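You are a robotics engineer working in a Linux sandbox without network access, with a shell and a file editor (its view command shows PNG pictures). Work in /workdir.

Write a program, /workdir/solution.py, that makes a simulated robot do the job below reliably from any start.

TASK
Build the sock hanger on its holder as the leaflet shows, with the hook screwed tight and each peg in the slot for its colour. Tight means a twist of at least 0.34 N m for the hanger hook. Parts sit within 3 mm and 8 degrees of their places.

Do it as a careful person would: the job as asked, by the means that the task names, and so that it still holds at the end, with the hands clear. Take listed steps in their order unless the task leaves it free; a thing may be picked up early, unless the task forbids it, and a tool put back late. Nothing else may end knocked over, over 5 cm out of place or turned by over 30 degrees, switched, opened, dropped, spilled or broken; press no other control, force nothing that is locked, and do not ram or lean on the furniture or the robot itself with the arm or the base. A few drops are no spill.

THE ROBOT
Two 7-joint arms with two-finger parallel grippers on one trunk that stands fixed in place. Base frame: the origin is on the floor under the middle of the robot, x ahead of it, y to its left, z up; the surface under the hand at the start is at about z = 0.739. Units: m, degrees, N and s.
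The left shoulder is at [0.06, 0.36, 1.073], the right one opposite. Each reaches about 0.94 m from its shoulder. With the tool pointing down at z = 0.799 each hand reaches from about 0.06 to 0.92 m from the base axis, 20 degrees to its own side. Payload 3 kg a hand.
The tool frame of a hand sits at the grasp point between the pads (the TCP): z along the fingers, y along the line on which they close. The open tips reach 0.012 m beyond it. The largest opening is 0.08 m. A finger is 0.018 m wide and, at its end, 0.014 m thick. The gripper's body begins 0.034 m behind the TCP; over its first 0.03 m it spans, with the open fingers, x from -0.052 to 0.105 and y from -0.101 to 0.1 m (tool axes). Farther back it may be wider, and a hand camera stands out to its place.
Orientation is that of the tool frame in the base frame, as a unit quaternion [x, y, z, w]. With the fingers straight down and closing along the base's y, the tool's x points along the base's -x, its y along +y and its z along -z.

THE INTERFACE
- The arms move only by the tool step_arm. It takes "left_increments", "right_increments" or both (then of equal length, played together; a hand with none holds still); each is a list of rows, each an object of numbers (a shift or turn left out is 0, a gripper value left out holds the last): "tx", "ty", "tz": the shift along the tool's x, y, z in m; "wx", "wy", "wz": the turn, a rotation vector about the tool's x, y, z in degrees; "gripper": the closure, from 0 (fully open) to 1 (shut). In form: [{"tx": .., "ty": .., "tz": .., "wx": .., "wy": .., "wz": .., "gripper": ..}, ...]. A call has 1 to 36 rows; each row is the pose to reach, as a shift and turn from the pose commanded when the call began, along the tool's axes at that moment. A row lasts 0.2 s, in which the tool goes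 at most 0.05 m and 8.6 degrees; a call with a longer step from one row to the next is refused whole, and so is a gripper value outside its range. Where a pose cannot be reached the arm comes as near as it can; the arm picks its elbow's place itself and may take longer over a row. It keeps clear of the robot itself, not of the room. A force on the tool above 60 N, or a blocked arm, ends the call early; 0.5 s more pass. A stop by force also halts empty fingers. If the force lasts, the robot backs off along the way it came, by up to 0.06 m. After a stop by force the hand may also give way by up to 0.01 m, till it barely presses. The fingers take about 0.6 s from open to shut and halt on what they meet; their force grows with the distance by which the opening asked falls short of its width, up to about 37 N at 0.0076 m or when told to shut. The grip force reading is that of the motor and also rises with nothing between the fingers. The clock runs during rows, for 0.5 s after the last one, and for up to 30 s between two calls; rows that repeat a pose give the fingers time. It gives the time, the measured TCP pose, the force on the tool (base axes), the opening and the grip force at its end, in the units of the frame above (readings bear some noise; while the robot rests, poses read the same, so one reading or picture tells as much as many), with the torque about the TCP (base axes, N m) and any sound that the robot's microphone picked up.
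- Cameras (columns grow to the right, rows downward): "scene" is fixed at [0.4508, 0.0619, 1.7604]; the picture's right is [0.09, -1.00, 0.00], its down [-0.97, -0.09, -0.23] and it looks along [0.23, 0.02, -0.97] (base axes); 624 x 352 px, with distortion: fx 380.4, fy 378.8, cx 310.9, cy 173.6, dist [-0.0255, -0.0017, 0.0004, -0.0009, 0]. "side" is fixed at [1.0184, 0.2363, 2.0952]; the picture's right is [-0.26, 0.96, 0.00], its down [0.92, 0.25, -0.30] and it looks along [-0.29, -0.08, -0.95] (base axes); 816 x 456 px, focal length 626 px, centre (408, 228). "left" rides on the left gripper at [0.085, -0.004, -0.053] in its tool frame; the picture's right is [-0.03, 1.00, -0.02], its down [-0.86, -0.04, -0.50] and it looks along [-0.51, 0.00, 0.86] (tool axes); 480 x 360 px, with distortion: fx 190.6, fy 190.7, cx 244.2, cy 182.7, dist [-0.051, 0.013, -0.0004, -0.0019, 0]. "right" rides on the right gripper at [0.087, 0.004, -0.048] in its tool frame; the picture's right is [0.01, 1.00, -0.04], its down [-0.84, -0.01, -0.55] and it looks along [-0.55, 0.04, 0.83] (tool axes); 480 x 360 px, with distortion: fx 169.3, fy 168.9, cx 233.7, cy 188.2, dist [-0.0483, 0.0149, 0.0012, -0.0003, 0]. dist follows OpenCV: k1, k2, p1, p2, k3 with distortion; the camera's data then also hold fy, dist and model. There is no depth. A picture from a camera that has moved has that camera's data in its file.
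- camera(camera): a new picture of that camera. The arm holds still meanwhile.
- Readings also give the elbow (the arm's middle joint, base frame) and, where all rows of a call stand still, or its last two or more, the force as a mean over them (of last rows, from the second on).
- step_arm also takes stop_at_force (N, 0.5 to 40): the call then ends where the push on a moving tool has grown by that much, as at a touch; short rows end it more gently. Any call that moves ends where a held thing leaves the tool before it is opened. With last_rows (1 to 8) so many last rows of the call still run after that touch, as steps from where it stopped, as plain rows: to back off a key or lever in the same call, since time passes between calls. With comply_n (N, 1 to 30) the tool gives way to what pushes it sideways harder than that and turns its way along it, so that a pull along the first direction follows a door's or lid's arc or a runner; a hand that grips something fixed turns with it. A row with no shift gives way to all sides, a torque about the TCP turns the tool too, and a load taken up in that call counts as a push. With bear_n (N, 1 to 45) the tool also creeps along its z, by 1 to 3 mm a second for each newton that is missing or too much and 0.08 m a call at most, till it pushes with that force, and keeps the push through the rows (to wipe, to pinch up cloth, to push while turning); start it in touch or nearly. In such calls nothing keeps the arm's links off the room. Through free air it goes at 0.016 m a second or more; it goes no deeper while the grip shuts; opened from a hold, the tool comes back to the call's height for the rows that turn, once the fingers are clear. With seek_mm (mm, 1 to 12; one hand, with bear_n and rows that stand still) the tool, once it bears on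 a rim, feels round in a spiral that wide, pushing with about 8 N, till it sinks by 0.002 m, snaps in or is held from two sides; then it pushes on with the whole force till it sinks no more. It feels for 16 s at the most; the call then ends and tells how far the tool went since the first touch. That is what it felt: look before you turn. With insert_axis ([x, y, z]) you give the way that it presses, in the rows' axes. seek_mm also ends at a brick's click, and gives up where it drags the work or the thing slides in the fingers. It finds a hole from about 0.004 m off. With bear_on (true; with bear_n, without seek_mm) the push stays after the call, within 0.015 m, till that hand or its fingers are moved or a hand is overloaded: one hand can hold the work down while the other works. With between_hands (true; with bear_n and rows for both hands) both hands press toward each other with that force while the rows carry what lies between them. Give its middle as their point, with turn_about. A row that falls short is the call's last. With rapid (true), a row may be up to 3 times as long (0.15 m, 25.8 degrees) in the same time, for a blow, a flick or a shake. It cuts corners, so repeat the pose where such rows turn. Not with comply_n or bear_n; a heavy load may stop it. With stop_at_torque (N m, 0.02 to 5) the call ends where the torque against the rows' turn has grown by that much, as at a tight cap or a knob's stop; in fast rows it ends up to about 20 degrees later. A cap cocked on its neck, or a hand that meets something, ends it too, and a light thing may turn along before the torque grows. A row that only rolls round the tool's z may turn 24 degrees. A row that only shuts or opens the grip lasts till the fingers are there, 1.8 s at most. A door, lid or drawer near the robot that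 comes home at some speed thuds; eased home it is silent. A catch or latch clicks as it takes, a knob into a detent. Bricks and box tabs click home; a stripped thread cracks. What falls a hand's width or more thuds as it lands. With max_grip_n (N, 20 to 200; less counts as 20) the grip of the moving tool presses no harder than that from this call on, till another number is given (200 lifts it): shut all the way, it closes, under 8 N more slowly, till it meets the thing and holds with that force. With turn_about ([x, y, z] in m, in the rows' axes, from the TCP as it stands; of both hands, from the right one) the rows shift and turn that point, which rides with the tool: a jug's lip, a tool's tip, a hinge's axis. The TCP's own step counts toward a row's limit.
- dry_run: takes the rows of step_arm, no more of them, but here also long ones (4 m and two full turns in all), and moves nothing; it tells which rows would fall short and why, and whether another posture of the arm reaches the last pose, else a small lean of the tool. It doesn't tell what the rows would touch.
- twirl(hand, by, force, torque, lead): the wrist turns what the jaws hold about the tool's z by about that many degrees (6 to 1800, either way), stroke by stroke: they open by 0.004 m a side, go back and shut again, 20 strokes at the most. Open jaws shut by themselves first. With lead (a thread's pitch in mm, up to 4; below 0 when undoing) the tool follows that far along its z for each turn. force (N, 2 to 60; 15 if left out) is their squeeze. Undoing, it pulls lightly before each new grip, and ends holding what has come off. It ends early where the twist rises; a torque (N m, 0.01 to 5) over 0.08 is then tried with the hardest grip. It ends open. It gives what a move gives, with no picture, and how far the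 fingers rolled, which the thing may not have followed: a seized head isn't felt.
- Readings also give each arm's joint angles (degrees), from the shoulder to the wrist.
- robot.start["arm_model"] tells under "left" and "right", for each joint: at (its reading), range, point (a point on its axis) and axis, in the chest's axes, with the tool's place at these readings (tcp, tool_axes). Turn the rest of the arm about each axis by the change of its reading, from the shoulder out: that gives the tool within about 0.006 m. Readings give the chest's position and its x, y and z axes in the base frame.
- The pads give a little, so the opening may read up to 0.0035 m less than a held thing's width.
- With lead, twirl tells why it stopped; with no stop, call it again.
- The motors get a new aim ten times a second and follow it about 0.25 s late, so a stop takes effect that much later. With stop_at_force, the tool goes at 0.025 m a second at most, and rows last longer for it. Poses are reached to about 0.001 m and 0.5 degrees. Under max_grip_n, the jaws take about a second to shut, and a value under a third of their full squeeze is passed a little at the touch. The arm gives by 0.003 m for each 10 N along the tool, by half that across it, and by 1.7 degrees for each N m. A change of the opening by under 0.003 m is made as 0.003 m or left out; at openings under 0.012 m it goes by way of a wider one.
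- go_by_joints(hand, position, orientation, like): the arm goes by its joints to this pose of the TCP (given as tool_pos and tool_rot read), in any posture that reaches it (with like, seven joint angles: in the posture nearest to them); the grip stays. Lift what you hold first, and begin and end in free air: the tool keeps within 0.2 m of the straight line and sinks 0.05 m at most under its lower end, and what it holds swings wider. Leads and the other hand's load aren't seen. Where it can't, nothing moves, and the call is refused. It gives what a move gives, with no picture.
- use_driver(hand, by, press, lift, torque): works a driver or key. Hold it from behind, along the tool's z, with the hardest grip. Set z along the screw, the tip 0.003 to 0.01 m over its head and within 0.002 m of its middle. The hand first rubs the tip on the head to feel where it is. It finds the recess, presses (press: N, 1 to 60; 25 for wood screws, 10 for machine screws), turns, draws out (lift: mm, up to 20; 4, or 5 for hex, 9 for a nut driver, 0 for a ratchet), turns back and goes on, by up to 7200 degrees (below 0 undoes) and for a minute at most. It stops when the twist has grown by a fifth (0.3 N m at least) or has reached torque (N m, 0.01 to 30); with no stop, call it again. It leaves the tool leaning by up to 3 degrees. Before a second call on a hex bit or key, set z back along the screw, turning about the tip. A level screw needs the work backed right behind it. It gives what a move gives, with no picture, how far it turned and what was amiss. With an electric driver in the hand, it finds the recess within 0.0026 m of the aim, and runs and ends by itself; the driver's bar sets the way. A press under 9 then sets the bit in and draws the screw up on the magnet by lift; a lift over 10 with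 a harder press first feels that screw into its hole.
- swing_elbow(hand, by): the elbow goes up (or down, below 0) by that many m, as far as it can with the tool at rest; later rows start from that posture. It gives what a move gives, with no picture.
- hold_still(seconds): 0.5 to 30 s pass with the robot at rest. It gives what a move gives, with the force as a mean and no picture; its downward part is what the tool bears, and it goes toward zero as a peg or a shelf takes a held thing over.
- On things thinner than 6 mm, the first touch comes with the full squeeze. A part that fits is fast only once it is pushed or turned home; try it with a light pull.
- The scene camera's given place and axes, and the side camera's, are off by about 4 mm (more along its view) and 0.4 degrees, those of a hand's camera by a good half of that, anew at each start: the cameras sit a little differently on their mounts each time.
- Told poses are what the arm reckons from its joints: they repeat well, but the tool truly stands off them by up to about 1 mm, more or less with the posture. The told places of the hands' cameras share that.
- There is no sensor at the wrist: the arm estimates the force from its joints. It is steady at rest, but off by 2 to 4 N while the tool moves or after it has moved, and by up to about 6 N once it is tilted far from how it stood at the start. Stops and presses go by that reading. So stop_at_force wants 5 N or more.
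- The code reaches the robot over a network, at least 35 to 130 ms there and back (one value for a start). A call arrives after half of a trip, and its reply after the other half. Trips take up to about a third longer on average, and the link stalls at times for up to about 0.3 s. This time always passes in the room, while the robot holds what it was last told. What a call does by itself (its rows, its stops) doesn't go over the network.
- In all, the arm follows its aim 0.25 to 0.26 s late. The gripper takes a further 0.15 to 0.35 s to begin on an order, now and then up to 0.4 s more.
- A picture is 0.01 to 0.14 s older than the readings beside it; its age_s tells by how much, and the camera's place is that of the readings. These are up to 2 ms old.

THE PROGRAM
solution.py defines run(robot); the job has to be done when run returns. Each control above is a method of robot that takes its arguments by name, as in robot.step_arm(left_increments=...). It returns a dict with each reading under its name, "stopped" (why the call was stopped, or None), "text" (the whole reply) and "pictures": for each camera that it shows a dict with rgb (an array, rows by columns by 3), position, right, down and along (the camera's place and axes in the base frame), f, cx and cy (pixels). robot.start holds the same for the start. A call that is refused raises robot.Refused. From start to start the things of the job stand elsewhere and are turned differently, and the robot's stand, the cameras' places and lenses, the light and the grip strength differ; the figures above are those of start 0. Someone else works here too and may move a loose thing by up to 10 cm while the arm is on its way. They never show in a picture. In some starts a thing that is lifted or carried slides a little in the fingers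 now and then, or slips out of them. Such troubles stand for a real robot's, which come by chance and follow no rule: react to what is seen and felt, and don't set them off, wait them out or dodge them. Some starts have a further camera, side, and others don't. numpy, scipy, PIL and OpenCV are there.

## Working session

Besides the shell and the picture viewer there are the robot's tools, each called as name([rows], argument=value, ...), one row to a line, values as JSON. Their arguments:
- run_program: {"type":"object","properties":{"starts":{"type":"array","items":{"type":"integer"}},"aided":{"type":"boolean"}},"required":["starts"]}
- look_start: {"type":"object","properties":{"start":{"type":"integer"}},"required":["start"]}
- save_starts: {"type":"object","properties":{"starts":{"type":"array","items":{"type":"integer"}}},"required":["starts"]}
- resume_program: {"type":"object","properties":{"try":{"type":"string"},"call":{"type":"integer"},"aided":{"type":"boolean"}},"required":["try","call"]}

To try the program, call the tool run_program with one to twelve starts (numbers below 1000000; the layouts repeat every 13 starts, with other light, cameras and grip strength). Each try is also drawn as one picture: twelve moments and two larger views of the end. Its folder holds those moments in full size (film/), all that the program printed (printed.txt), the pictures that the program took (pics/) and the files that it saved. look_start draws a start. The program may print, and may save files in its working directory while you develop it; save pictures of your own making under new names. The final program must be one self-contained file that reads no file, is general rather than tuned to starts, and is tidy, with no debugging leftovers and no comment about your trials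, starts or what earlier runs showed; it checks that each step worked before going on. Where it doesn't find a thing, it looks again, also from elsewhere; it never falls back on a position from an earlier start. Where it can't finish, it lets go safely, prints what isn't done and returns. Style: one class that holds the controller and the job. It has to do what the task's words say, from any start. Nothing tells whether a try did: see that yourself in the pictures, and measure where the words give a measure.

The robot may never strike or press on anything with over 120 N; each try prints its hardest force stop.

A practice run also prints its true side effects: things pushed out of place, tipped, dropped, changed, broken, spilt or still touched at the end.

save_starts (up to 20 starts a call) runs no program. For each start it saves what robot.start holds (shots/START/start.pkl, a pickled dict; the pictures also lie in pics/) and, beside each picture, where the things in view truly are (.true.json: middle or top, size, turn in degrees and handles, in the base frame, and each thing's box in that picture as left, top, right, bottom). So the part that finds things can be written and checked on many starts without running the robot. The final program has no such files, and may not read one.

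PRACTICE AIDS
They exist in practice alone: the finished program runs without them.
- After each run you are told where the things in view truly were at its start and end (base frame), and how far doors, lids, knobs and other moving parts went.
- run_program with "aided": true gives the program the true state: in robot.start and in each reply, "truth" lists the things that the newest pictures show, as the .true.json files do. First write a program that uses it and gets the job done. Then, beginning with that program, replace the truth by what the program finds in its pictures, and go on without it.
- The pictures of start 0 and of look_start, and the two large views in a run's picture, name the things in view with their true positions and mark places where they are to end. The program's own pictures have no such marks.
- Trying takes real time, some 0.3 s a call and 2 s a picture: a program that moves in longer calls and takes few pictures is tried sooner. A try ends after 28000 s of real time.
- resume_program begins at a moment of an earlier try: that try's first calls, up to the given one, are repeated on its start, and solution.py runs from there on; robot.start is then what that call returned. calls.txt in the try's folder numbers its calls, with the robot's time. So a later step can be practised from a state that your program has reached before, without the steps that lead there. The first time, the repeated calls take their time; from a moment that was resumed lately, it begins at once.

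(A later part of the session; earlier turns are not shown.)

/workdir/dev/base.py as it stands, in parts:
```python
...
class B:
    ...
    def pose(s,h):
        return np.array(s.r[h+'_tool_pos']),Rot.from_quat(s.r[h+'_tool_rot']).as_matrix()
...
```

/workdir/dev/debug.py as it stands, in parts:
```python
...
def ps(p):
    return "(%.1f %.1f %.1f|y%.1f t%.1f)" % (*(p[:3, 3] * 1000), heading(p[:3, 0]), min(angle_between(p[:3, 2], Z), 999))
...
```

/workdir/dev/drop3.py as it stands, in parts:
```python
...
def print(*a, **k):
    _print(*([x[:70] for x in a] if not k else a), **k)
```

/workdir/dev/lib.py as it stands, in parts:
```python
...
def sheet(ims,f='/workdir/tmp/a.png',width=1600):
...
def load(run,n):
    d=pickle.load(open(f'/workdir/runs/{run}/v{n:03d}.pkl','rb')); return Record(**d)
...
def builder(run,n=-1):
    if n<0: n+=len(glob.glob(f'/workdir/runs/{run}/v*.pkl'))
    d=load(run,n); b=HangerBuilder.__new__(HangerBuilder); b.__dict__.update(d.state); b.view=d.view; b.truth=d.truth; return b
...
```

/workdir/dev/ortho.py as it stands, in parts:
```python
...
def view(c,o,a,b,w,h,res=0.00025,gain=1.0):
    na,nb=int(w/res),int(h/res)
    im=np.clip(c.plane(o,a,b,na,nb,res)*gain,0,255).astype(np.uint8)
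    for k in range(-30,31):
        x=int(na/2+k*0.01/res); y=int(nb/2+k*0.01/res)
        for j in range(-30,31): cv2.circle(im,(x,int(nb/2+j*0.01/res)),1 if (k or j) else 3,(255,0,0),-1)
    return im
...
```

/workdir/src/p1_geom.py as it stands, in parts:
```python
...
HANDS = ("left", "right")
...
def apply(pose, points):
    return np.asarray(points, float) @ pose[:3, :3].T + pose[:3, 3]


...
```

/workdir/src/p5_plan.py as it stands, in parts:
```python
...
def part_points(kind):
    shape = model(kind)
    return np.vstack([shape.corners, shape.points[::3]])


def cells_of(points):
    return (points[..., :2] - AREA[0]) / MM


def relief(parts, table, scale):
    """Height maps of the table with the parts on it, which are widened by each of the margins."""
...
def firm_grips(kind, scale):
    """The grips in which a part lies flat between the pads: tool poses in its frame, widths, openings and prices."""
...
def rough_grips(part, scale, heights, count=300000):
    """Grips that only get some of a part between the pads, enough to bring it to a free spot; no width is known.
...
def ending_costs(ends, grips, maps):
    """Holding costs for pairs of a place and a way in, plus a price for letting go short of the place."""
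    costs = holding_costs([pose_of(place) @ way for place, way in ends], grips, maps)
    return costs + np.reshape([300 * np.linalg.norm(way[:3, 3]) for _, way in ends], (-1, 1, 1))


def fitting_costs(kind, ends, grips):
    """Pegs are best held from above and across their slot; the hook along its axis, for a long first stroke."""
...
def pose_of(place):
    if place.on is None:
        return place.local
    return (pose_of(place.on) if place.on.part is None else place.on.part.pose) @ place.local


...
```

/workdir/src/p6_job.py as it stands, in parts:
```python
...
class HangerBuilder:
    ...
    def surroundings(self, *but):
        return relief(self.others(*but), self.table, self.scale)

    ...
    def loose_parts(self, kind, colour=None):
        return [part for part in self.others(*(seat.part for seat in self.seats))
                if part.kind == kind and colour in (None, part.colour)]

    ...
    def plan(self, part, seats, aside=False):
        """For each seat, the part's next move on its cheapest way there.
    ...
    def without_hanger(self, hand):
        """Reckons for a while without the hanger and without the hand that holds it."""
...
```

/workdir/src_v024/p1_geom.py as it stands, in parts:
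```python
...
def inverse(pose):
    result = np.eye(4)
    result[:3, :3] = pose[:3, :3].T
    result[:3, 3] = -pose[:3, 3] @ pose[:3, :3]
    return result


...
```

run_program(starts=[108,109,110,111,112,113,114,115,116,117], aided=true)

```text
start 108: the program ran to its end; ended at 1149 s after 718 calls; force stops 0; side effects: none; picture: runs/041_start108/film.png
truly, at the start (base frame, m): hanger hub middle [0.623, 0.379, 0.761], turned 153.0 degrees; hanger arm middle [0.55, 0.267, 0.746], turned 84.0 degrees; hanger arm middle [0.728, 0.228, 0.746], turned -125.0 degrees; hanger arm middle [0.766, 0.1, 0.746], turned -83.0 degrees; hanger arm middle [0.819, 0.314, 0.746], turned -85.0 degrees; hanger peg middle [0.662, -0.227, 0.782], turned 78.0 degrees; hanger peg middle [0.688, -0.323, 0.782], turned -105.0 degrees; hanger peg middle [0.811, -0.234, 0.782], turned 75.0 degrees; hanger peg middle [0.707, -0.237, 0.782], turned -99.0 degrees; hanger peg middle [0.822, -0.192, 0.782], turned 75.0 degrees; hanger peg middle [0.653, -0.27, 0.782], turned 78.0 degrees; hanger peg middle [0.834, -0.149, 0.782], turned 75.0 degrees; hanger peg middle [0.866, -0.204, 0.782], turned 75.0 degrees; hanger peg middle [0.697, -0.28, 0.782], turned 78.0 degrees; hanger peg middle [0.878, -0.161, 0.782], turned 75.0 degrees; hanger peg middle [0.643, -0.313, 0.782], turned 78.0 degrees
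truly, at the end (base frame, m): hanger hub middle [0.731, 0.031, 0.813], turned 139.0 degrees; hanger arm middle [0.783, 0.095, 0.814], turned 51.0 degrees; hanger arm middle [0.793, -0.023, 0.814], turned -41.0 degrees; hanger arm middle [0.677, -0.031, 0.814], turned -131.0 degrees; hanger arm middle [0.669, 0.084, 0.814], turned 140.0 degrees; hanger peg middle [0.769, 0.077, 0.795], turned 51.0 degrees; hanger peg middle [0.686, 0.07, 0.795], turned -43.0 degrees; hanger peg middle [0.776, -0.008, 0.795], turned -42.0 degrees; hanger peg middle [0.692, -0.013, 0.795], turned -130.0 degrees; hanger peg middle [0.671, -0.038, 0.795], turned 49.0 degrees; hanger peg middle [0.789, 0.102, 0.795], turned 52.0 degrees; hanger peg middle [0.662, 0.09, 0.795], turned 139.0 degrees; hanger peg middle [0.8, -0.029, 0.795], turned 139.0 degrees; hanger peg middle [0.698, -0.28, 0.782], turned 78.0 degrees; hanger peg middle [0.878, -0.161, 0.782], turned 75.0 degrees; hanger peg middle [0.643, -0.313, 0.782], turned 78.0 degrees
The hanger isn't finished: early. Parts not in place: red peg of arm 1

start 109: the program ran to its end; ended at 947 s after 602 calls; force stops 0; side effects: none; picture: runs/041_start109/film.png
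truly, at the start (base frame, m): hanger hub middle [0.625, 0.166, 0.772], turned -43.0 degrees; hanger arm middle [0.65, 0.345, 0.758], turned 62.0 degrees; hanger arm middle [0.822, 0.326, 0.758], turned -178.0 degrees; hanger arm middle [0.742, 0.128, 0.758], turned -79.0 degrees; hanger arm middle [0.788, 0.279, 0.758], turned 0.0 degrees; hanger peg middle [0.656, -0.166, 0.793], turned -95.0 degrees; hanger peg middle [0.693, -0.255, 0.793], turned 85.0 degrees; hanger peg middle [0.824, -0.264, 0.793], turned 99.0 degrees; hanger peg middle [0.701, -0.17, 0.793], turned 87.0 degrees; hanger peg middle [0.787, -0.313, 0.793], turned 99.0 degrees; hanger peg middle [0.652, -0.208, 0.793], turned 85.0 degrees; hanger peg middle [0.781, -0.271, 0.793], turned 99.0 degrees; hanger peg middle [0.831, -0.306, 0.793], turned -80.0 degrees; hanger peg middle [0.697, -0.213, 0.793], turned 85.0 degrees; hanger peg middle [0.774, -0.229, 0.793], turned 99.0 degrees; hanger peg middle [0.648, -0.251, 0.793], turned 85.0 degrees
truly, at the end (base frame, m): hanger hub middle [0.741, 0.002, 0.822], turned -49.0 degrees; hanger arm middle [0.8, 0.055, 0.824], turned 43.0 degrees; hanger arm middle [0.686, 0.058, 0.824], turned 135.0 degrees; hanger arm middle [0.795, -0.057, 0.824], turned -47.0 degrees; hanger arm middle [0.683, -0.052, 0.824], turned -137.0 degrees; hanger peg middle [0.783, 0.04, 0.805], turned 44.0 degrees; hanger peg middle [0.699, -0.037, 0.805], turned 43.0 degrees; hanger peg middle [0.78, -0.041, 0.805], turned -48.0 degrees; hanger peg middle [0.702, 0.043, 0.805], turned 136.0 degrees; hanger peg middle [0.787, -0.313, 0.793], turned 99.0 degrees; hanger peg middle [0.652, -0.208, 0.793], turned 85.0 degrees; hanger peg middle [0.781, -0.271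, 0.793], turned 99.0 degrees; hanger peg middle [0.831, -0.306, 0.793], turned -80.0 degrees; hanger peg middle [0.696, -0.212, 0.793], turned 85.0 degrees; hanger peg middle [0.774, -0.229, 0.793], turned 99.0 degrees; hanger peg middle [0.648, -0.25, 0.793], turned 85.0 degrees
The hanger isn't finished: early. Parts not in place: blue peg of arm

start 110: the program ran to its end; ended at 874 s after 529 calls; force stops 0; side effects: none; picture: runs/041_start110/film.png
truly, at the start (base frame, m): hanger hub middle [0.789, 0.07, 0.761], turned -96.0 degrees; hanger arm middle [0.563, 0.302, 0.746], turned 97.0 degrees; hanger arm middle [0.849, 0.296, 0.746], turned 70.0 degrees; hanger arm middle [0.678, 0.07, 0.746], turned -134.0 degrees; hanger arm middle [0.726, 0.225, 0.746], turned -76.0 degrees; hanger peg middle [0.587, -0.16, 0.783], turned 91.0 degrees; hanger peg middle [0.635, -0.204, 0.783], turned 91.0 degrees; hanger peg middle [0.811, -0.263, 0.783], turned 131.0 degrees; hanger peg middle [0.588, -0.205, 0.783], turned 91.0 degrees; hanger peg middle [0.782, -0.229, 0.783], turned 131.0 degrees; hanger peg middle [0.587, -0.115, 0.783], turned 91.0 degrees; hanger peg middle [0.752, -0.195, 0.783], turned 131.0 degrees; hanger peg middle [0.847, -0.233, 0.783], turned 131.0 degrees; hanger peg middle [0.634, -0.159, 0.783], turned 91.0 degrees; hanger peg middle [0.788, -0.165, 0.783], turned 131.0 degrees; hanger peg middle [0.634, -0.114, 0.783], turned 91.0 degrees
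truly, at the end (base frame, m): hanger hub middle [0.719, 0.064, 0.814], turned 45.0 degrees; hanger arm middle [0.775, 0.126, 0.815], turned 49.0 degrees; hanger arm middle [0.659, 0.123, 0.815], turned 136.0 degrees; hanger arm middle [0.78, 0.006, 0.815], turned -43.0 degrees; hanger arm middle [0.661, 0.003, 0.815], turned -133.0 degrees; hanger peg middle [0.762, 0.022, 0.796], turned 137.0 degrees; hanger peg middle [0.676, 0.106, 0.796], turned 136.0 degrees; hanger peg middle [0.677, 0.02, 0.796], turned -133.0 degrees; hanger peg middle [0.76, 0.109, 0.796], turned -133.0 degrees; hanger peg middle [0.782, -0.229, 0.783], turned 131.0 degrees; hanger peg middle [0.587, -0.115, 0.783], turned 91.0 degrees; hanger peg middle [0.752, -0.195, 0.783], turned 131.0 degrees; hanger peg middle [0.847, -0.233, 0.783], turned 131.0 degrees; hanger peg middle [0.634, -0.159, 0.783], turned 91.0 degrees; hanger peg middle [0.788, -0.165, 0.783], turned 131.0 degrees; hanger peg middle [0.634, -0.114, 0.783], turned 91.0 degrees
The hanger isn't finished: early. Parts not in place: blue peg of arm

start 111: the program ran to its end; ended at 1032 s after 650 calls; force stops 0; side effects: none; picture: runs/041_start111/film.png
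truly, at the start (base frame, m): hanger hub middle [0.537, 0.441, 0.758], turned -81.0 degrees; hanger arm middle [0.792, 0.353, 0.744], turned -4.0 degrees; hanger arm middle [0.716, 0.426, 0.744], turned 21.0 degrees; hanger arm middle [0.641, 0.146, 0.744], turned 40.0 degrees; hanger arm middle [0.871, 0.477, 0.744], turned -28.0 degrees; hanger peg middle [0.616, -0.078, 0.779], turned 108.0 degrees; hanger peg middle [0.643, -0.159, 0.779], turned 108.0 degrees; hanger peg middle [0.773, -0.113, 0.779], turned 92.0 degrees; hanger peg middle [0.672, -0.104, 0.779], turned 108.0 degrees; hanger peg middle [0.776, -0.156, 0.779], turned 94.0 degrees; hanger peg middle [0.629, -0.118, 0.779], turned 108.0 degrees; hanger peg middle [0.818, -0.11, 0.779], turned -87.0 degrees; hanger peg middle [0.77, -0.07, 0.779], turned 95.0 degrees; hanger peg middle [0.686, -0.145, 0.779], turned 108.0 degrees; hanger peg middle [0.815, -0.067, 0.779], turned -88.0 degrees; hanger peg middle [0.659, -0.063, 0.779], turned 108.0 degrees
truly, at the end (base frame, m): hanger hub middle [0.741, 0.117, 0.809], turned 142.0 degrees; hanger arm middle [0.787, 0.183, 0.81], turned 56.0 degrees; hanger arm middle [0.689, 0.056, 0.81], turned -131.0 degrees; hanger arm middle [0.678, 0.168, 0.81], turned 141.0 degrees; hanger arm middle [0.803, 0.065, 0.81], turned -40.0 degrees; hanger peg middle [0.775, 0.164, 0.792], turned -125.0 degrees; hanger peg middle [0.785, 0.08, 0.792], turned 140.0 degrees; hanger peg middle [0.696, 0.154, 0.792], turned 138.0 degrees; hanger peg middle [0.704, 0.073, 0.792], turned 49.0 degrees; hanger peg middle [0.776, -0.156, 0.779], turned 94.0 degrees; hanger peg middle [0.629, -0.118, 0.779], turned 108.0 degrees; hanger peg middle [0.818, -0.11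, 0.779], turned -87.0 degrees; hanger peg middle [0.77, -0.07, 0.779], turned 95.0 degrees; hanger peg middle [0.686, -0.145, 0.779], turned 108.0 degrees; hanger peg middle [0.815, -0.067, 0.779], turned -88.0 degrees; hanger peg middle [0.659, -0.063, 0.779], turned 108.0 degrees
The hanger isn't finished: early. Parts not in place: blue peg of arm

start 112: the program ran to its end; ended at 1181 s after 769 calls; force stops 0; side effects: none; picture: runs/041_start112/film.png
truly, at the start (base frame, m): hanger hub middle [0.654, 0.255, 0.775], turned -6.0 degrees; hanger arm middle [0.545, 0.13, 0.76], turned 96.0 degrees; hanger arm middle [0.575, 0.397, 0.76], turned -35.0 degrees; hanger arm middle [0.844, 0.493, 0.76], turned -129.0 degrees; hanger arm middle [0.819, 0.221, 0.76], turned -140.0 degrees; hanger peg middle [0.651, -0.129, 0.796], turned 105.0 degrees; hanger peg middle [0.695, -0.118, 0.796], turned 105.0 degrees; hanger peg middle [0.789, -0.058, 0.796], turned 89.0 degrees; hanger peg middle [0.673, -0.034, 0.796], turned 105.0 degrees; hanger peg middle [0.788, -0.102, 0.796], turned 89.0 degrees; hanger peg middle [0.684, -0.076, 0.796], turned 105.0 degrees; hanger peg middle [0.834, -0.016, 0.796], turned 89.0 degrees; hanger peg middle [0.833, -0.102, 0.796], turned 89.0 degrees; hanger peg middle [0.64, -0.087, 0.796], turned -73.0 degrees; hanger peg middle [0.789, -0.015, 0.796], turned 89.0 degrees; hanger peg middle [0.629, -0.046, 0.796], turned 105.0 degrees
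truly, at the end (base frame, m): hanger hub middle [0.702, 0.161, 0.826], turned -129.0 degrees; hanger arm middle [0.638, 0.211, 0.827], turned 142.0 degrees; hanger arm middle [0.767, 0.114, 0.827], turned -35.0 degrees; hanger arm middle [0.652, 0.097, 0.827], turned -128.0 degrees; hanger arm middle [0.75, 0.226, 0.827], turned 54.0 degrees; hanger peg middle [0.749, 0.127, 0.808], turned 146.0 degrees; hanger peg middle [0.737, 0.208, 0.808], turned 54.0 degrees; hanger peg middle [0.665, 0.115, 0.808], turned 52.0 degrees; hanger peg middle [0.656, 0.197, 0.808], turned -38.0 degrees; hanger peg middle [0.646, 0.09, 0.808], turned 52.0 degrees; hanger peg middle [0.775, 0.109, 0.808], turned -35.0 degrees; hanger peg middle [0.755, 0.234, 0.808], turned 54.0 degrees; hanger peg middle [0.63, 0.217, 0.808], turned 142.0 degrees; hanger peg middle [0.64, -0.088, 0.796], turned -73.0 degrees; hanger peg middle [0.788, -0.015, 0.796], turned 89.0 degrees; hanger peg middle [0.629, -0.046, 0.796], turned 105.0 degrees
The hanger isn't finished: early. Parts not in place: red peg of arm 1

start 113: the program ran to its end; ended at 1104 s after 600 calls; force stops 0; side effects: none; picture: runs/041_start113/film.png
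truly, at the start (base frame, m): hanger hub middle [0.9, 0.151, 0.756], turned 5.0 degrees; hanger arm middle [0.772, 0.18, 0.742], turned -43.0 degrees; hanger arm middle [0.605, -0.141, 0.742], turned 42.0 degrees; hanger arm middle [0.859, -0.046, 0.742], turned -89.0 degrees; hanger arm middle [0.752, -0.178, 0.742], turned 65.0 degrees; hanger peg middle [0.563, -0.265, 0.777], turned 94.0 degrees; hanger peg middle [0.613, -0.348, 0.777], turned -85.0 degrees; hanger peg middle [0.803, -0.385, 0.777], turned 80.0 degrees; hanger peg middle [0.608, -0.262, 0.777], turned 93.0 degrees; hanger peg middle [0.81, -0.343, 0.777], turned -102.0 degrees; hanger peg middle [0.566, -0.308, 0.777], turned 94.0 degrees; hanger peg middle [0.862, -0.309, 0.777], turned 80.0 degrees; hanger peg middle [0.854, -0.351, 0.777], turned 80.0 degrees; hanger peg middle [0.61, -0.305, 0.777], turned 94.0 degrees; hanger peg middle [0.847, -0.393, 0.777], turned 80.0 degrees; hanger peg middle [0.569, -0.351, 0.777], turned 94.0 degrees
truly, at the end (base frame, m): hanger hub middle [0.702, -0.099, 0.807], turned 38.0 degrees; hanger arm middle [0.64, -0.15, 0.808], turned -140.0 degrees; hanger arm middle [0.753, -0.16, 0.808], turned -50.0 degrees; hanger arm middle [0.65, -0.038, 0.808], turned 131.0 degrees; hanger arm middle [0.763, -0.048, 0.808], turned 40.0 degrees; hanger peg middle [0.665, -0.055, 0.789], turned 131.0 degrees; hanger peg middle [0.657, -0.135, 0.789], turned 42.0 degrees; hanger peg middle [0.746, -0.062, 0.789], turned -139.0 degrees; hanger peg middle [0.738, -0.143, 0.789], turned -50.0 degrees; hanger peg middle [0.81, -0.342, 0.777], turned -102.0 degrees; hanger peg middle [0.567, -0.309, 0.777], turned 94.0 degrees; hanger peg middle [0.862, -0.308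, 0.777], turned 79.0 degrees; hanger peg middle [0.854, -0.35, 0.777], turned 80.0 degrees; hanger peg middle [0.611, -0.305, 0.777], turned 94.0 degrees; hanger peg middle [0.846, -0.392, 0.777], turned 79.0 degrees; hanger peg middle [0.57, -0.351, 0.777], turned 94.0 degrees
The hanger isn't finished: early. Parts not in place: blue peg of arm

start 114: the program ran to its end; ended at 996 s after 578 calls; force stops 0; side effects: none; picture: runs/041_start114/film.png
truly, at the start (base frame, m): hanger hub middle [0.759, 0.237, 0.773], turned 10.0 degrees; hanger arm middle [0.634, 0.24, 0.758], turned 73.0 degrees; hanger arm middle [0.918, 0.14, 0.758], turned 96.0 degrees; hanger arm middle [0.622, 0.11, 0.758], turned 177.0 degrees; hanger arm middle [0.834, 0.042, 0.758], turned -32.0 degrees; hanger peg middle [0.624, -0.279, 0.794], turned -97.0 degrees; hanger peg middle [0.621, -0.323, 0.794], turned 86.0 degrees; hanger peg middle [0.766, -0.317, 0.794], turned 60.0 degrees; hanger peg middle [0.67, -0.282, 0.794], turned 86.0 degrees; hanger peg middle [0.788, -0.279, 0.794], turned 60.0 degrees; hanger peg middle [0.664, -0.37, 0.794], turned 86.0 degrees; hanger peg middle [0.81, -0.241, 0.794], turned 60.0 degrees; hanger peg middle [0.85, -0.264, 0.794], turned 60.0 degrees; hanger peg middle [0.667, -0.326, 0.794], turned 86.0 degrees; hanger peg middle [0.806, -0.34, 0.794], turned 60.0 degrees; hanger peg middle [0.618, -0.367, 0.794], turned 89.0 degrees
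truly, at the end (base frame, m): hanger hub middle [0.733, -0.033, 0.825], turned 40.0 degrees; hanger arm middle [0.794, 0.022, 0.826], turned 43.0 degrees; hanger arm middle [0.678, 0.028, 0.826], turned 133.0 degrees; hanger arm middle [0.787, -0.095, 0.826], turned -49.0 degrees; hanger arm middle [0.672, -0.089, 0.826], turned -137.0 degrees; hanger peg middle [0.777, 0.007, 0.807], turned -140.0 degrees; hanger peg middle [0.689, -0.073, 0.807], turned -137.0 degrees; hanger peg middle [0.772, -0.078, 0.807], turned -48.0 degrees; hanger peg middle [0.693, 0.011, 0.807], turned 133.0 degrees; hanger peg middle [0.788, -0.279, 0.794], turned 60.0 degrees; hanger peg middle [0.664, -0.37, 0.794], turned 86.0 degrees; hanger peg middle [0.81, -0.241, 0.794], turned 60.0 degrees; hanger peg middle [0.85, -0.264, 0.794], turned 60.0 degrees; hanger peg middle [0.667, -0.326, 0.794], turned 86.0 degrees; hanger peg middle [0.806, -0.34, 0.794], turned 60.0 degrees; hanger peg middle [0.618, -0.367, 0.794], turned 89.0 degrees
The hanger isn't finished: early. Parts not in place: blue peg of arm

start 115: the program ran to its end; ended at 926 s after 585 calls; force stops 0; side effects: sh peg8 was dropped, not set down; picture: runs/041_start115/film.png
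truly, at the start (base frame, m): hanger hub middle [0.889, 0.288, 0.766], turned 89.0 degrees; hanger arm middle [0.683, -0.069, 0.751], turned 44.0 degrees; hanger arm middle [0.688, 0.132, 0.751], turned -95.0 degrees; hanger arm middle [0.871, -0.064, 0.751], turned 18.0 degrees; hanger arm middle [0.588, 0.045, 0.751], turned -90.0 degrees; hanger peg middle [0.593, -0.258, 0.787], turned 74.0 degrees; hanger peg middle [0.625, -0.312, 0.787], turned 74.0 degrees; hanger peg middle [0.815, -0.384, 0.787], turned 59.0 degrees; hanger peg middle [0.637, -0.27, 0.787], turned 74.0 degrees; hanger peg middle [0.754, -0.398, 0.787], turned 59.0 degrees; hanger peg middle [0.581, -0.299, 0.787], turned 74.0 degrees; hanger peg middle [0.798, -0.323, 0.787], turned 59.0 degrees; hanger peg middle [0.776, -0.36, 0.787], turned 59.0 degrees; hanger peg middle [0.613, -0.354, 0.787], turned 74.0 degrees; hanger peg middle [0.793, -0.421, 0.787], turned 59.0 degrees; hanger peg middle [0.569, -0.341, 0.787], turned 74.0 degrees
truly, at the end (base frame, m): hanger hub middle [0.729, -0.073, 0.817], turned 40.0 degrees; hanger arm middle [0.676, -0.012, 0.818], turned 131.0 degrees; hanger arm middle [0.667, -0.125, 0.818], turned -140.0 degrees; hanger arm middle [0.783, -0.133, 0.818], turned -48.0 degrees; hanger arm middle [0.79, -0.018, 0.818], turned 43.0 degrees; hanger peg middle [0.768, -0.117, 0.799], turned -48.0 degrees; hanger peg middle [0.691, -0.029, 0.799], turned 131.0 degrees; hanger peg middle [0.773, -0.034, 0.799], turned 43.0 degrees; hanger peg middle [0.684, -0.111, 0.799], turned 40.0 degrees; hanger peg middle [0.754, -0.398, 0.787], turned 59.0 degrees; hanger peg middle [0.581, -0.299, 0.787], turned 74.0 degrees; hanger peg middle [0.798, -0.323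, 0.787], turned 59.0 degrees; hanger peg middle [0.775, -0.36, 0.787], turned 59.0 degrees; hanger peg middle [0.613, -0.354, 0.787], turned 74.0 degrees; hanger peg middle [0.793, -0.421, 0.787], turned 59.0 degrees; hanger peg middle [0.569, -0.341, 0.787], turned 74.0 degrees
The hanger isn't finished: early. Parts not in place: blue peg of arm

start 116: the program ran to its end; ended at 1210 s after 626 calls; force stops 0; side effects: sh peg3 was dropped, not set down; picture: runs/041_start116/film.png
truly, at the start (base frame, m): hanger hub middle [0.783, -0.118, 0.763], turned 97.0 degrees; hanger arm middle [0.596, 0.189, 0.747], turned -89.0 degrees; hanger arm middle [0.901, 0.245, 0.747], turned 146.0 degrees; hanger arm middle [0.883, 0.369, 0.747], turned -156.0 degrees; hanger arm middle [0.672, -0.065, 0.747], turned 121.0 degrees; hanger peg middle [0.813, -0.317, 0.785], turned 96.0 degrees; hanger peg middle [0.679, -0.313, 0.785], turned 93.0 degrees; hanger peg middle [0.854, -0.222, 0.785], turned 98.0 degrees; hanger peg middle [0.806, -0.226, 0.785], turned 96.0 degrees; hanger peg middle [0.676, -0.268, 0.785], turned 92.0 degrees; hanger peg middle [0.681, -0.359, 0.785], turned 93.0 degrees; hanger peg middle [0.86, -0.313, 0.785], turned 94.0 degrees; hanger peg middle [0.726, -0.311, 0.785], turned -83.0 degrees; hanger peg middle [0.729, -0.356, 0.785], turned 93.0 degrees; hanger peg middle [0.857, -0.268, 0.785], turned 94.0 degrees; hanger peg middle [0.81, -0.271, 0.785], turned -86.0 degrees
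truly, at the end (base frame, m): hanger hub middle [0.763, -0.01, 0.816], turned 137.0 degrees; hanger arm middle [0.819, 0.054, 0.817], turned 49.0 degrees; hanger arm middle [0.7, 0.047, 0.817], turned 138.0 degrees; hanger arm middle [0.707, -0.074, 0.817], turned -130.0 degrees; hanger arm middle [0.827, -0.065, 0.817], turned -39.0 degrees; hanger peg middle [0.804, 0.036, 0.798], turned 50.0 degrees; hanger peg middle [0.722, -0.056, 0.798], turned -131.0 degrees; hanger peg middle [0.781, -0.077, 0.743], turned -111.0 degrees; hanger peg middle [0.718, 0.032, 0.798], turned 139.0 degrees; hanger peg middle [0.676, -0.268, 0.785], turned 92.0 degrees; hanger peg middle [0.681, -0.359, 0.785], turned 93.0 degrees; hanger peg middle [0.861, -0.317, 0.785], turned 94.0 degrees; hanger peg middle [0.726, -0.311, 0.785], turned -83.0 degrees; hanger peg middle [0.729, -0.356, 0.785], turned 93.0 degrees; hanger peg middle [0.858, -0.272, 0.785], turned 94.0 degrees; hanger peg middle [0.811, -0.275, 0.785], turned -86.0 degrees
The hanger isn't finished: no yellow peg can be brought to its seat. P

start 117: the program ran to its end; ended at 872 s after 570 calls; force stops 0; side effects: none; picture: runs/041_start117/film.png
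truly, at the start (base frame, m): hanger hub middle [0.749, 0.234, 0.765], turned -135.0 degrees; hanger arm middle [0.534, 0.34, 0.75], turned -63.0 degrees; hanger arm middle [0.687, 0.351, 0.75], turned -71.0 degrees; hanger arm middle [0.811, 0.422, 0.75], turned -56.0 degrees; hanger arm middle [0.625, 0.178, 0.75], turned 76.0 degrees; hanger peg middle [0.604, -0.134, 0.786], turned 95.0 degrees; hanger peg middle [0.652, -0.173, 0.786], turned 95.0 degrees; hanger peg middle [0.814, -0.14, 0.786], turned 97.0 degrees; hanger peg middle [0.645, -0.087, 0.786], turned -86.0 degrees; hanger peg middle [0.853, -0.091, 0.786], turned 97.0 degrees; hanger peg middle [0.6, -0.091, 0.786], turned 95.0 degrees; hanger peg middle [0.803, -0.054, 0.786], turned 97.0 degrees; hanger peg middle [0.859, -0.134, 0.786], turned 97.0 degrees; hanger peg middle [0.649, -0.13, 0.786], turned 95.0 degrees; hanger peg middle [0.848, -0.049, 0.786], turned -79.0 degrees; hanger peg middle [0.608, -0.177, 0.786], turned 92.0 degrees
truly, at the end (base frame, m): hanger hub middle [0.704, 0.1, 0.815], turned -132.0 degrees; hanger arm middle [0.765, 0.047, 0.817], turned -41.0 degrees; hanger arm middle [0.642, 0.152, 0.817], turned 141.0 degrees; hanger arm middle [0.651, 0.039, 0.817], turned -131.0 degrees; hanger arm middle [0.758, 0.16, 0.817], turned 48.0 degrees; hanger peg middle [0.665, 0.056, 0.798], turned 48.0 degrees; hanger peg middle [0.66, 0.138, 0.798], turned 141.0 degrees; hanger peg middle [0.748, 0.062, 0.798], turned 138.0 degrees; hanger peg middle [0.743, 0.143, 0.798], turned 47.0 degrees; hanger peg middle [0.853, -0.091, 0.786], turned 97.0 degrees; hanger peg middle [0.602, -0.088, 0.786], turned 95.0 degrees; hanger peg middle [0.803, -0.054, 0.786],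 turned 97.0 degrees; hanger peg middle [0.859, -0.134, 0.786], turned 97.0 degrees; hanger peg middle [0.65, -0.128, 0.786], turned 95.0 degrees; hanger peg middle [0.848, -0.049, 0.786], turned -79.0 degrees; hanger peg middle [0.609, -0.174, 0.786], turned 95.0 degrees
The hanger isn't finished: early. Parts not in place: blue peg of arm
```

```bash
cd /workdir; dev/st runs/041_* | sed 's/ hu.*ho[LR][0-9]* pe/ ... pe/'; grep -n "take_note peg" runs/041_*/log.txt | sed 's/  */ /g; s/runs.041_//; s/.log.txt//; s/take_note peg.//'
```

```text
start108 arL12> ... peR5 peL5 peR2 peR2 peR9 push peL8 DROP !del:1317 S@69 peL8 peR4 peR1
start109 ... peL6 peR5 peR3 DROP !del:1020 S@56 peR3 SLIP !del:1124 S@68 peR3 peR2
start110 arL11> ... peR3 peL3 DROP !del:867 S@45 peL3 peL3 peR2
start111 hoL55t93> S@14 ... peR6 push peL4 peL3 DROP !del:1157 S@63 peL3 peL2
start112 ... peL3 peR3 peL3 push peL2 peL9 peR8 DROP !del:1309 S@67 peR8 push peL2 peR0
start113 arR34> S@14 arR43> S@20 ... peR3 DROP !del:929 S@52 peR3 peR2 peR2 peR56t86> S@68 peR20t86> peR2
start114 arL34> S@14 arL45> S@20 ... peL6 peR4 DROP !del:1002 S@55 peR4 peR2 peR2
start115 arL8> huL4 arR17 arR4 arL2 arL0 hoL15t94> hoR0 !con:496 peR4 peR3 peR2 peR2 peR4 DROP !del:1153 S@59
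start116 huR33> S@14 huR1 arR17> arL7 rub  !ins:331 rub  !ins:362 arL6 arR5 arL4 hoL18t93> hoL4 !con:645 !con:662 S@44 hoL4 rub  peR11 push peR7 DROP !del:1094 S@63 peR2 peR2 slid rub  fetc !fet:1311 S@76 fetc !fet:1359 S@81 fetc !fet:1407 S@86 fetc !fet:1455 S@91 fetc !fet:1503 S@96 slid rub 
start117 ... peR6 peL3 peL3 !con:934 peL2 DROP !del:1035 S@51 peL2
start108:1379: blue(653.4 -269.9 812.0|y78.4 t0.0) view79
start109:1083: yellow(692.7 -254.5 822.4|y102.3 t0.0) view66
start109:1163: yellow(693.0 -254.8 822.5|y97.5 t0.0) view73
start110:929: yellow(587.4 -205.1 813.4|y38.4 t0.0) view55
start111:1240: yellow(616.2 -77.4 808.4|y-4.1 t0.0) view76
start112:1374: blue(831.5 -102.9 825.4|y119.9 t2.7) view77
start113:970: yellow(700.9 -346.9 741.6|y-13.5 t85.6) view57
start113:1251: yellow(772.7 -536.7 741.3|y-136.7 t86.0) view73
start114:1063: yellow(761.7 -296.8 898.2|y69.8 t0.0) view65
start115:1216: blue(776.1 -360.4 817.7|y-49.7 t0.0) view69
start116:1133: yellow(751.7 -66.3 747.2|y69.9 t86.5) view68
start116:1349: yellow(751.6 -66.2 747.3|y-110.5 t86.8) view81
start116:1397: yellow(751.6 -66.4 747.5|y64.2 t85.5) view86
start116:1445: yellow(751.6 -66.2 746.9|y-110.7 t87.0) view91
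start116:1493: yellow(751.7 -66.5 746.9|y-109.8 t86.4) view96
start116:1541: yellow(751.6 -66.2 746.9|y-110.5 t86.9) view101
start117:1073: yellow(605.6 -131.8 816.2|y-12.3 t0.0) view56
```

```bash
cd /workdir; dev/ln 041_start116 280 385 200; cd dev; cat > t1.py <<'E'
from sim import *
b=builder('041_start116',82); peg=[p for p in b.loose_parts('peg') if p.carrier is None]
b=builder('041_start116',76); peg=[p for p in b.loose_parts('peg') if p.carrier is None][0]
seats=[s for s in b.seats if s.part is None and s.colour==peg.colour]
place=b.seats[5]; hook=place.part
grips, ends = firm_grips("hook", b.scale), [(place, inverse(pose_of(place)) @ hook.pose)]
c0 = ending_costs(ends, grips, b.surroundings(hook)); costs=c0 + fitting_costs("hook", ends, grips)
print(ps(hook.pose),c0.min((0,2)),costs.min((0,2)))
for h in HANDS:
    with b.without_hanger(h):
        g=rough_grips(peg,b.scale,b.surroundings(peg)[0]); print(len(g.poses), b.plan(peg,seats,aside=True)[0].cost)
E
python t1.py
```

```text
 make_room []
 =next_move move[7.4 left arm/white(901.2 245.1 737.4|y145.5 t0.0) grip(57.1 0.0 29.3|y-0.0 t170.0) end(700.5 47.4 808.1|y137.3 t0.0) final=arm 2] cpu3.2
 travel left (854.1 277.4 826.7|y145.5 t170.0) 0.08
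 #93 r 12r [ 550.9 -660. 1060.5] F [0.2, 0.4, 1.2] Tz -0.01 w37.1/0 t206 
 #94 l 14r g80 [853.3 275.9 876.2] F [1.8, -1.2, 0.4] Tz 0.01 w80.0/0 t209 
 #95 l 11r {'saf': 12} [854.2 276.5 826.6] F [0.3, -1.0, 0.7] Tz 0.12 w80.0/0 t212 
 PIC 25 left
 refit arm 1.00 n173 /14 d [-1.2 -0.8 0. ] [-0. -0. 0.5] (900.0 244.3 737.4|y146.0 t0.0) TRUE d[ 1. 0.7 -2.1] y146.0 t0
 #97 l 1r g37 [854.1 276.7 826.5] F [0.3, 0.4, 2.4] Tz 0.03 w37.0/0 t214 
 #98 l 2r [852.8 276.5 806.6] F [-0.1, -1.4, 1.1] Tz 0.12 w37.0/0 t216 
 #99 l 8r {'saf': 9} [853. 277.1 766.2] F [-1.2, -0.1, 1.0] Tz 0.05 w37.0/0 t218 
 #100 l 1r g0 [853. 277. 766.3] F [-0.4, -1.2, 0.6] Tz 0.09 w20.6/55 t219 
 #101 l 3r [852.7 276.9 791.6] F [-0.8, 0.4, -1.5] Tz -0.12 w20.6/55 t220 
 travel left (658.5 86.1 858.2|y137.3 t170.0)
 #102 l 15r [658.9 85.6 857.7] F [1.7, -1.6, -0.7] Tz 0.0 w20.6/55 t224 
 PIC 26 left
 held arm 0.96 n80 /1 d [-0.8 -0.5 1.2] [ 0.3 0.3 -0. ] (700.0 46.5 829.4|y137.2 t0.6) TRUE d[ 0.9 -0.4 -3.1] y137.0 t0
 refit hub 0.80 n8 /3 d [0. 0. 0.] [ 0. -0. 0.] (763.0 -10.2 790.3|y47.3 t0.0) TRUE d[-1. 0.2 -1.9] y137.0 t0
 #104 l 2r [659.5 86.8 856.9] F [-0.1, -0.3, 0.9] Tz -0.03 w20.6/55 t225 
 =aim (659.2 86.7 835.8|y137.4 t169.6) 
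 work_in left (659.2 86.7 835.8|y137.4 t169.6)
 #105 l 4r {'saf': 7} [659.9 87.3 846.8] F [-0.6, -0.2, -1.3] Tz -0.16 w20.6/55 t226 STOP r4 force
 bear_down left (659.2 86.7 835.8|y137.4 t169.6) 0
 =bear_down False 
 =press False 
 rub left seek_mm=4
 #106 l 3r {'bear_n': 10, 'insert_axis': [0.18458703739455487, -0.0038351850721872888, 0.9828086878845562], 'seek_mm': 4} [659.6 87.1 838.3] F [0.4, 0.4, 1.8] Tz 0.0 w20.6/55 t229 STOP stopped in row 
 #107 l 5r {'saf': 7} [659.8 87. 838.3] F [0.2, -0.2, 1.2] Tz 0.0 w20.6/55 t231 STOP r4 force
 bear_down left (659.6 87.1 835.8|y137.4 t169.6) 15
 #108 l 2r {'saf': 25} [660.4 86.4 838.5] F [-0.3, -1.0, 8.4] Tz 0.15 w20.6/55 t232 
 #109 l 2r {'saf': 25} [660.2 86.5 838.5] F [0.4, -3.3, 15.1] Tz 0.13 w20.6/55 t232 
 #110 l 1r [660.4 86.5 838.5] F [0.3, -2.2, 3.5] Tz 0.05 w20.6/55 t233 
 =bear_down False 
 =press False 
 =work_in False 
 =insert False 
 #111 l 2r [659.9 86.8 858.5] F [-1.1, -0.4, 0.9] Tz -0.21 w20.6/55 t234 
 travel left (659.2 86.7 856.6|y137.4 t169.6)
 #112 l 1r [659.7 86.8 856.4] F [0.4, -0.2, 0.0] Tz -0.15 w20.6/55 t235 
 PIC 27 left
 held arm 0.73 n60 /1 d [ 0.2 -0.3 -0.1] [0.1 0.2 0.1] (701.6 47.4 828.9|y137.6 t0.2) TRUE d[ 1.5 -0.4 1.4] y137.0 t5
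 refit hub 0.91 n10 /3 d [0. 0. 0.] [ 0. -0. 0.] (763.0 -10.2 790.3|y47.3 t0.0) TRUE d[-0. 0.2 -1.9] y138.0 t0
 #114 l 2r [659.3 87.3 856.6] F [1.0, -0.2, 0.0] Tz -0.04 w20.6/56 t236 
 =aim (659.0 87.0 835.7|y137.3 t169.4) 
 work_in left (659.0 87.0 835.7|y137.3 t169.4)
 #115 l 4r {'saf': 7} [658.7 86.9 839.9] F [0.4, -0.2, 1.5] Tz 0.11 w20.6/55 t237 
 #116 l 6r {'saf': 7} [659.5 86.8 838.4] F [-1.3, -0.4, 2.5] Tz -0.03 w20.6/54 t239 STOP r5 force
 bear_down left (659.0 87.0 835.7|y137.3 t169.4) 0
 =bear_down False 
 =press False 
 rub left seek_mm=4
 #117 l 3r {'bear_n': 10, 'insert_axis': [0.19157989968255495, -0.0025539716661262396, 0.9814736976946203], 'seek_mm': 4} [659.3 86.4 838.5] F [-1.7, -0.6, 8.3] Tz -0.09 w20.6/55 t256 {'the left tool 
 #118 l 1r [659.1 86.7 838.5] F [-0.4, -0.8, 3.9] Tz -0.06 w20.6/55 t257 
 #119 l 5r {'saf': 7} [658.6 86.9 838.6] F [-0.9, 0.4, 3.0] Tz 0.02 w20.6/55 t258 STOP r4 force
 bear_down left (659.1 86.7 835.7|y137.3 t169.4) 15
 #120 l 2r {'saf': 25} [658.9 87.2 838.5] F [-2.0, -0.1, 10.9] Tz -0.03 w20.6/54 t259 
 #121 l 1r {'saf': 25} [658.9 87.3 838.5] F [1.3, -1.2, 12.2] Tz -0.03 w20.6/55 t260 
 #122 l 1r [658.7 87.8 838.6] F [-0.6, -0.6, 3.4] Tz 0.0 w20.6/55 t260 
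 =bear_down False 
 =press False 
 =work_in False 
 =insert False 
 #123 l 2r [658.2 88. 858.3] F [0.2, 0.3, -0.5] Tz -0.21 w20.6/55 t262 
 travel left (659.0 87.0 856.5|y137.3 t169.4)
 #124 l 1r [658.6 87. 855.9] F [-0.4, 0.7, 1.6] Tz -0.01 w20.6/55 t262 
 PIC 28 left
 held arm 0.76 n65 /1 d [ 0.3 -0. 0.2] [-0.4 -0.4 0.1] (700.3 47.3 828.3|y137.2 t0.4) TRUE d[ 0.8 -0.3 2. ] y137.0 t6
 refit hub 0.37 n7 /3 d [0. 0. 0.] [ 0. -0. 0.] (763.0 -10.2 790.3|y47.3 t0.0) TRUE d[-0. 0.2 -1.9] y138.0 t0
 #126 l 2r [658.9 87.1 857.1] F [0.6, -0.8, -0.8] Tz 0.06 w20.6/55 t263 
 =aim (658.9 86.9 836.1|y137.3 t169.9) 
 work_in left (658.9 86.9 836.1|y137.3 t169.9)
 #127 l 4r {'saf': 7} [658.7 86.9 839.8] F [-0.4, -0.6, 1.4] Tz 0.1 w20.6/55 t265 
 #128 l 5r {'saf': 7} [659.7 86.7 838.4] F [-0.3, -1.2, 1.9] Tz 0.02 w20.6/55 t266 STOP r4 force
 bear_down left (658.9 86.9 836.1|y137.3 t169.9) 0
 =bear_down False 
 =press True 
 =work_in True 
 =insert True 
 =deliver True 
 #129 l 1r g37 [659.8 86.6 838.4] F [-0.2, -1.3, 1.3] Tz 0.01 w36.7/0 t267 
(761.4 -9.4 831.6|y-79.2 t0.0) [1.5985 2.0579] [6.7603 4.8102]
0 inf
0 inf
```

```bash
cd /workdir/dev; rm -f ../tmp/a.png; cat > t1.py <<'E'
from sim import *
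b=builder('041_start116',76); peg=[p for p in b.loose_parts('peg') if p.carrier is None][0]
def tv(b):
    h=relief(b.parts,b.table,b.scale)[0]-b.table
    im=cv2.applyColorMap(np.uint8(np.clip(h/0.12,0,1)*255),cv2.COLORMAP_TURBO)[...,::-1].copy(); im[h<1e-3]=40
    for c in np.int32(cells_of(apply(peg.pose,b.scale*part_points('peg')))): im[c[0],c[1]]=255
    c=np.int32(cells_of(peg.pose[:3,3])); return im[c[0]-180:c[0]+180,c[1]-300:c[1]+220][::-1,::-1]
sheet([tv(b),load('041_start116',67).view.rgb[::-1,::-1],load('041_start116',68).view.rgb[::-1,::-1]])
with b.without_hanger('left'):
    for n in (300000,2000000):
        t=time.time(); g=rough_grips(peg,b.scale,b.surroundings(peg)[0],n); print(len(g.poses),time.time()-t)
    b.parts=[p for p in b.parts if p.kind=='holder' or p is peg]
    for n in (300000,2000000):
        t=time.time(); g=rough_grips(peg,b.scale,b.surroundings(peg)[0],n); print(len(g.poses),time.time()-t)
E
python t1.py; grep -n SPINE -A3 ../src/p1_geom.py
```

```text
0 0.7593932151794434
8 4.360270023345947
0 0.6698000431060791
8 4.569730043411255
82:SPINE = {"hub": [(0, 0, 6), (0, 0, 26), (0, 0, 46)], "arm": [(x, 0, 18) for x in range(-63, 64, 21)],
83-         "hook": [(0, 0, 14), (18, 0, 54), (0, 0, 73), (-18, 0, 54)], "peg": [(0, 0, z) for z in range(6, -70, -18)]}
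84-PLAN_VIEW = MM * np.array([0, -150, 62])
85-PEG_TINTS = {"red": (0.7, -0.3, -0.4), "yellow": (0.4, 0.25, -0.65), "blue": (-0.4, 0.03, 0.37)}
```

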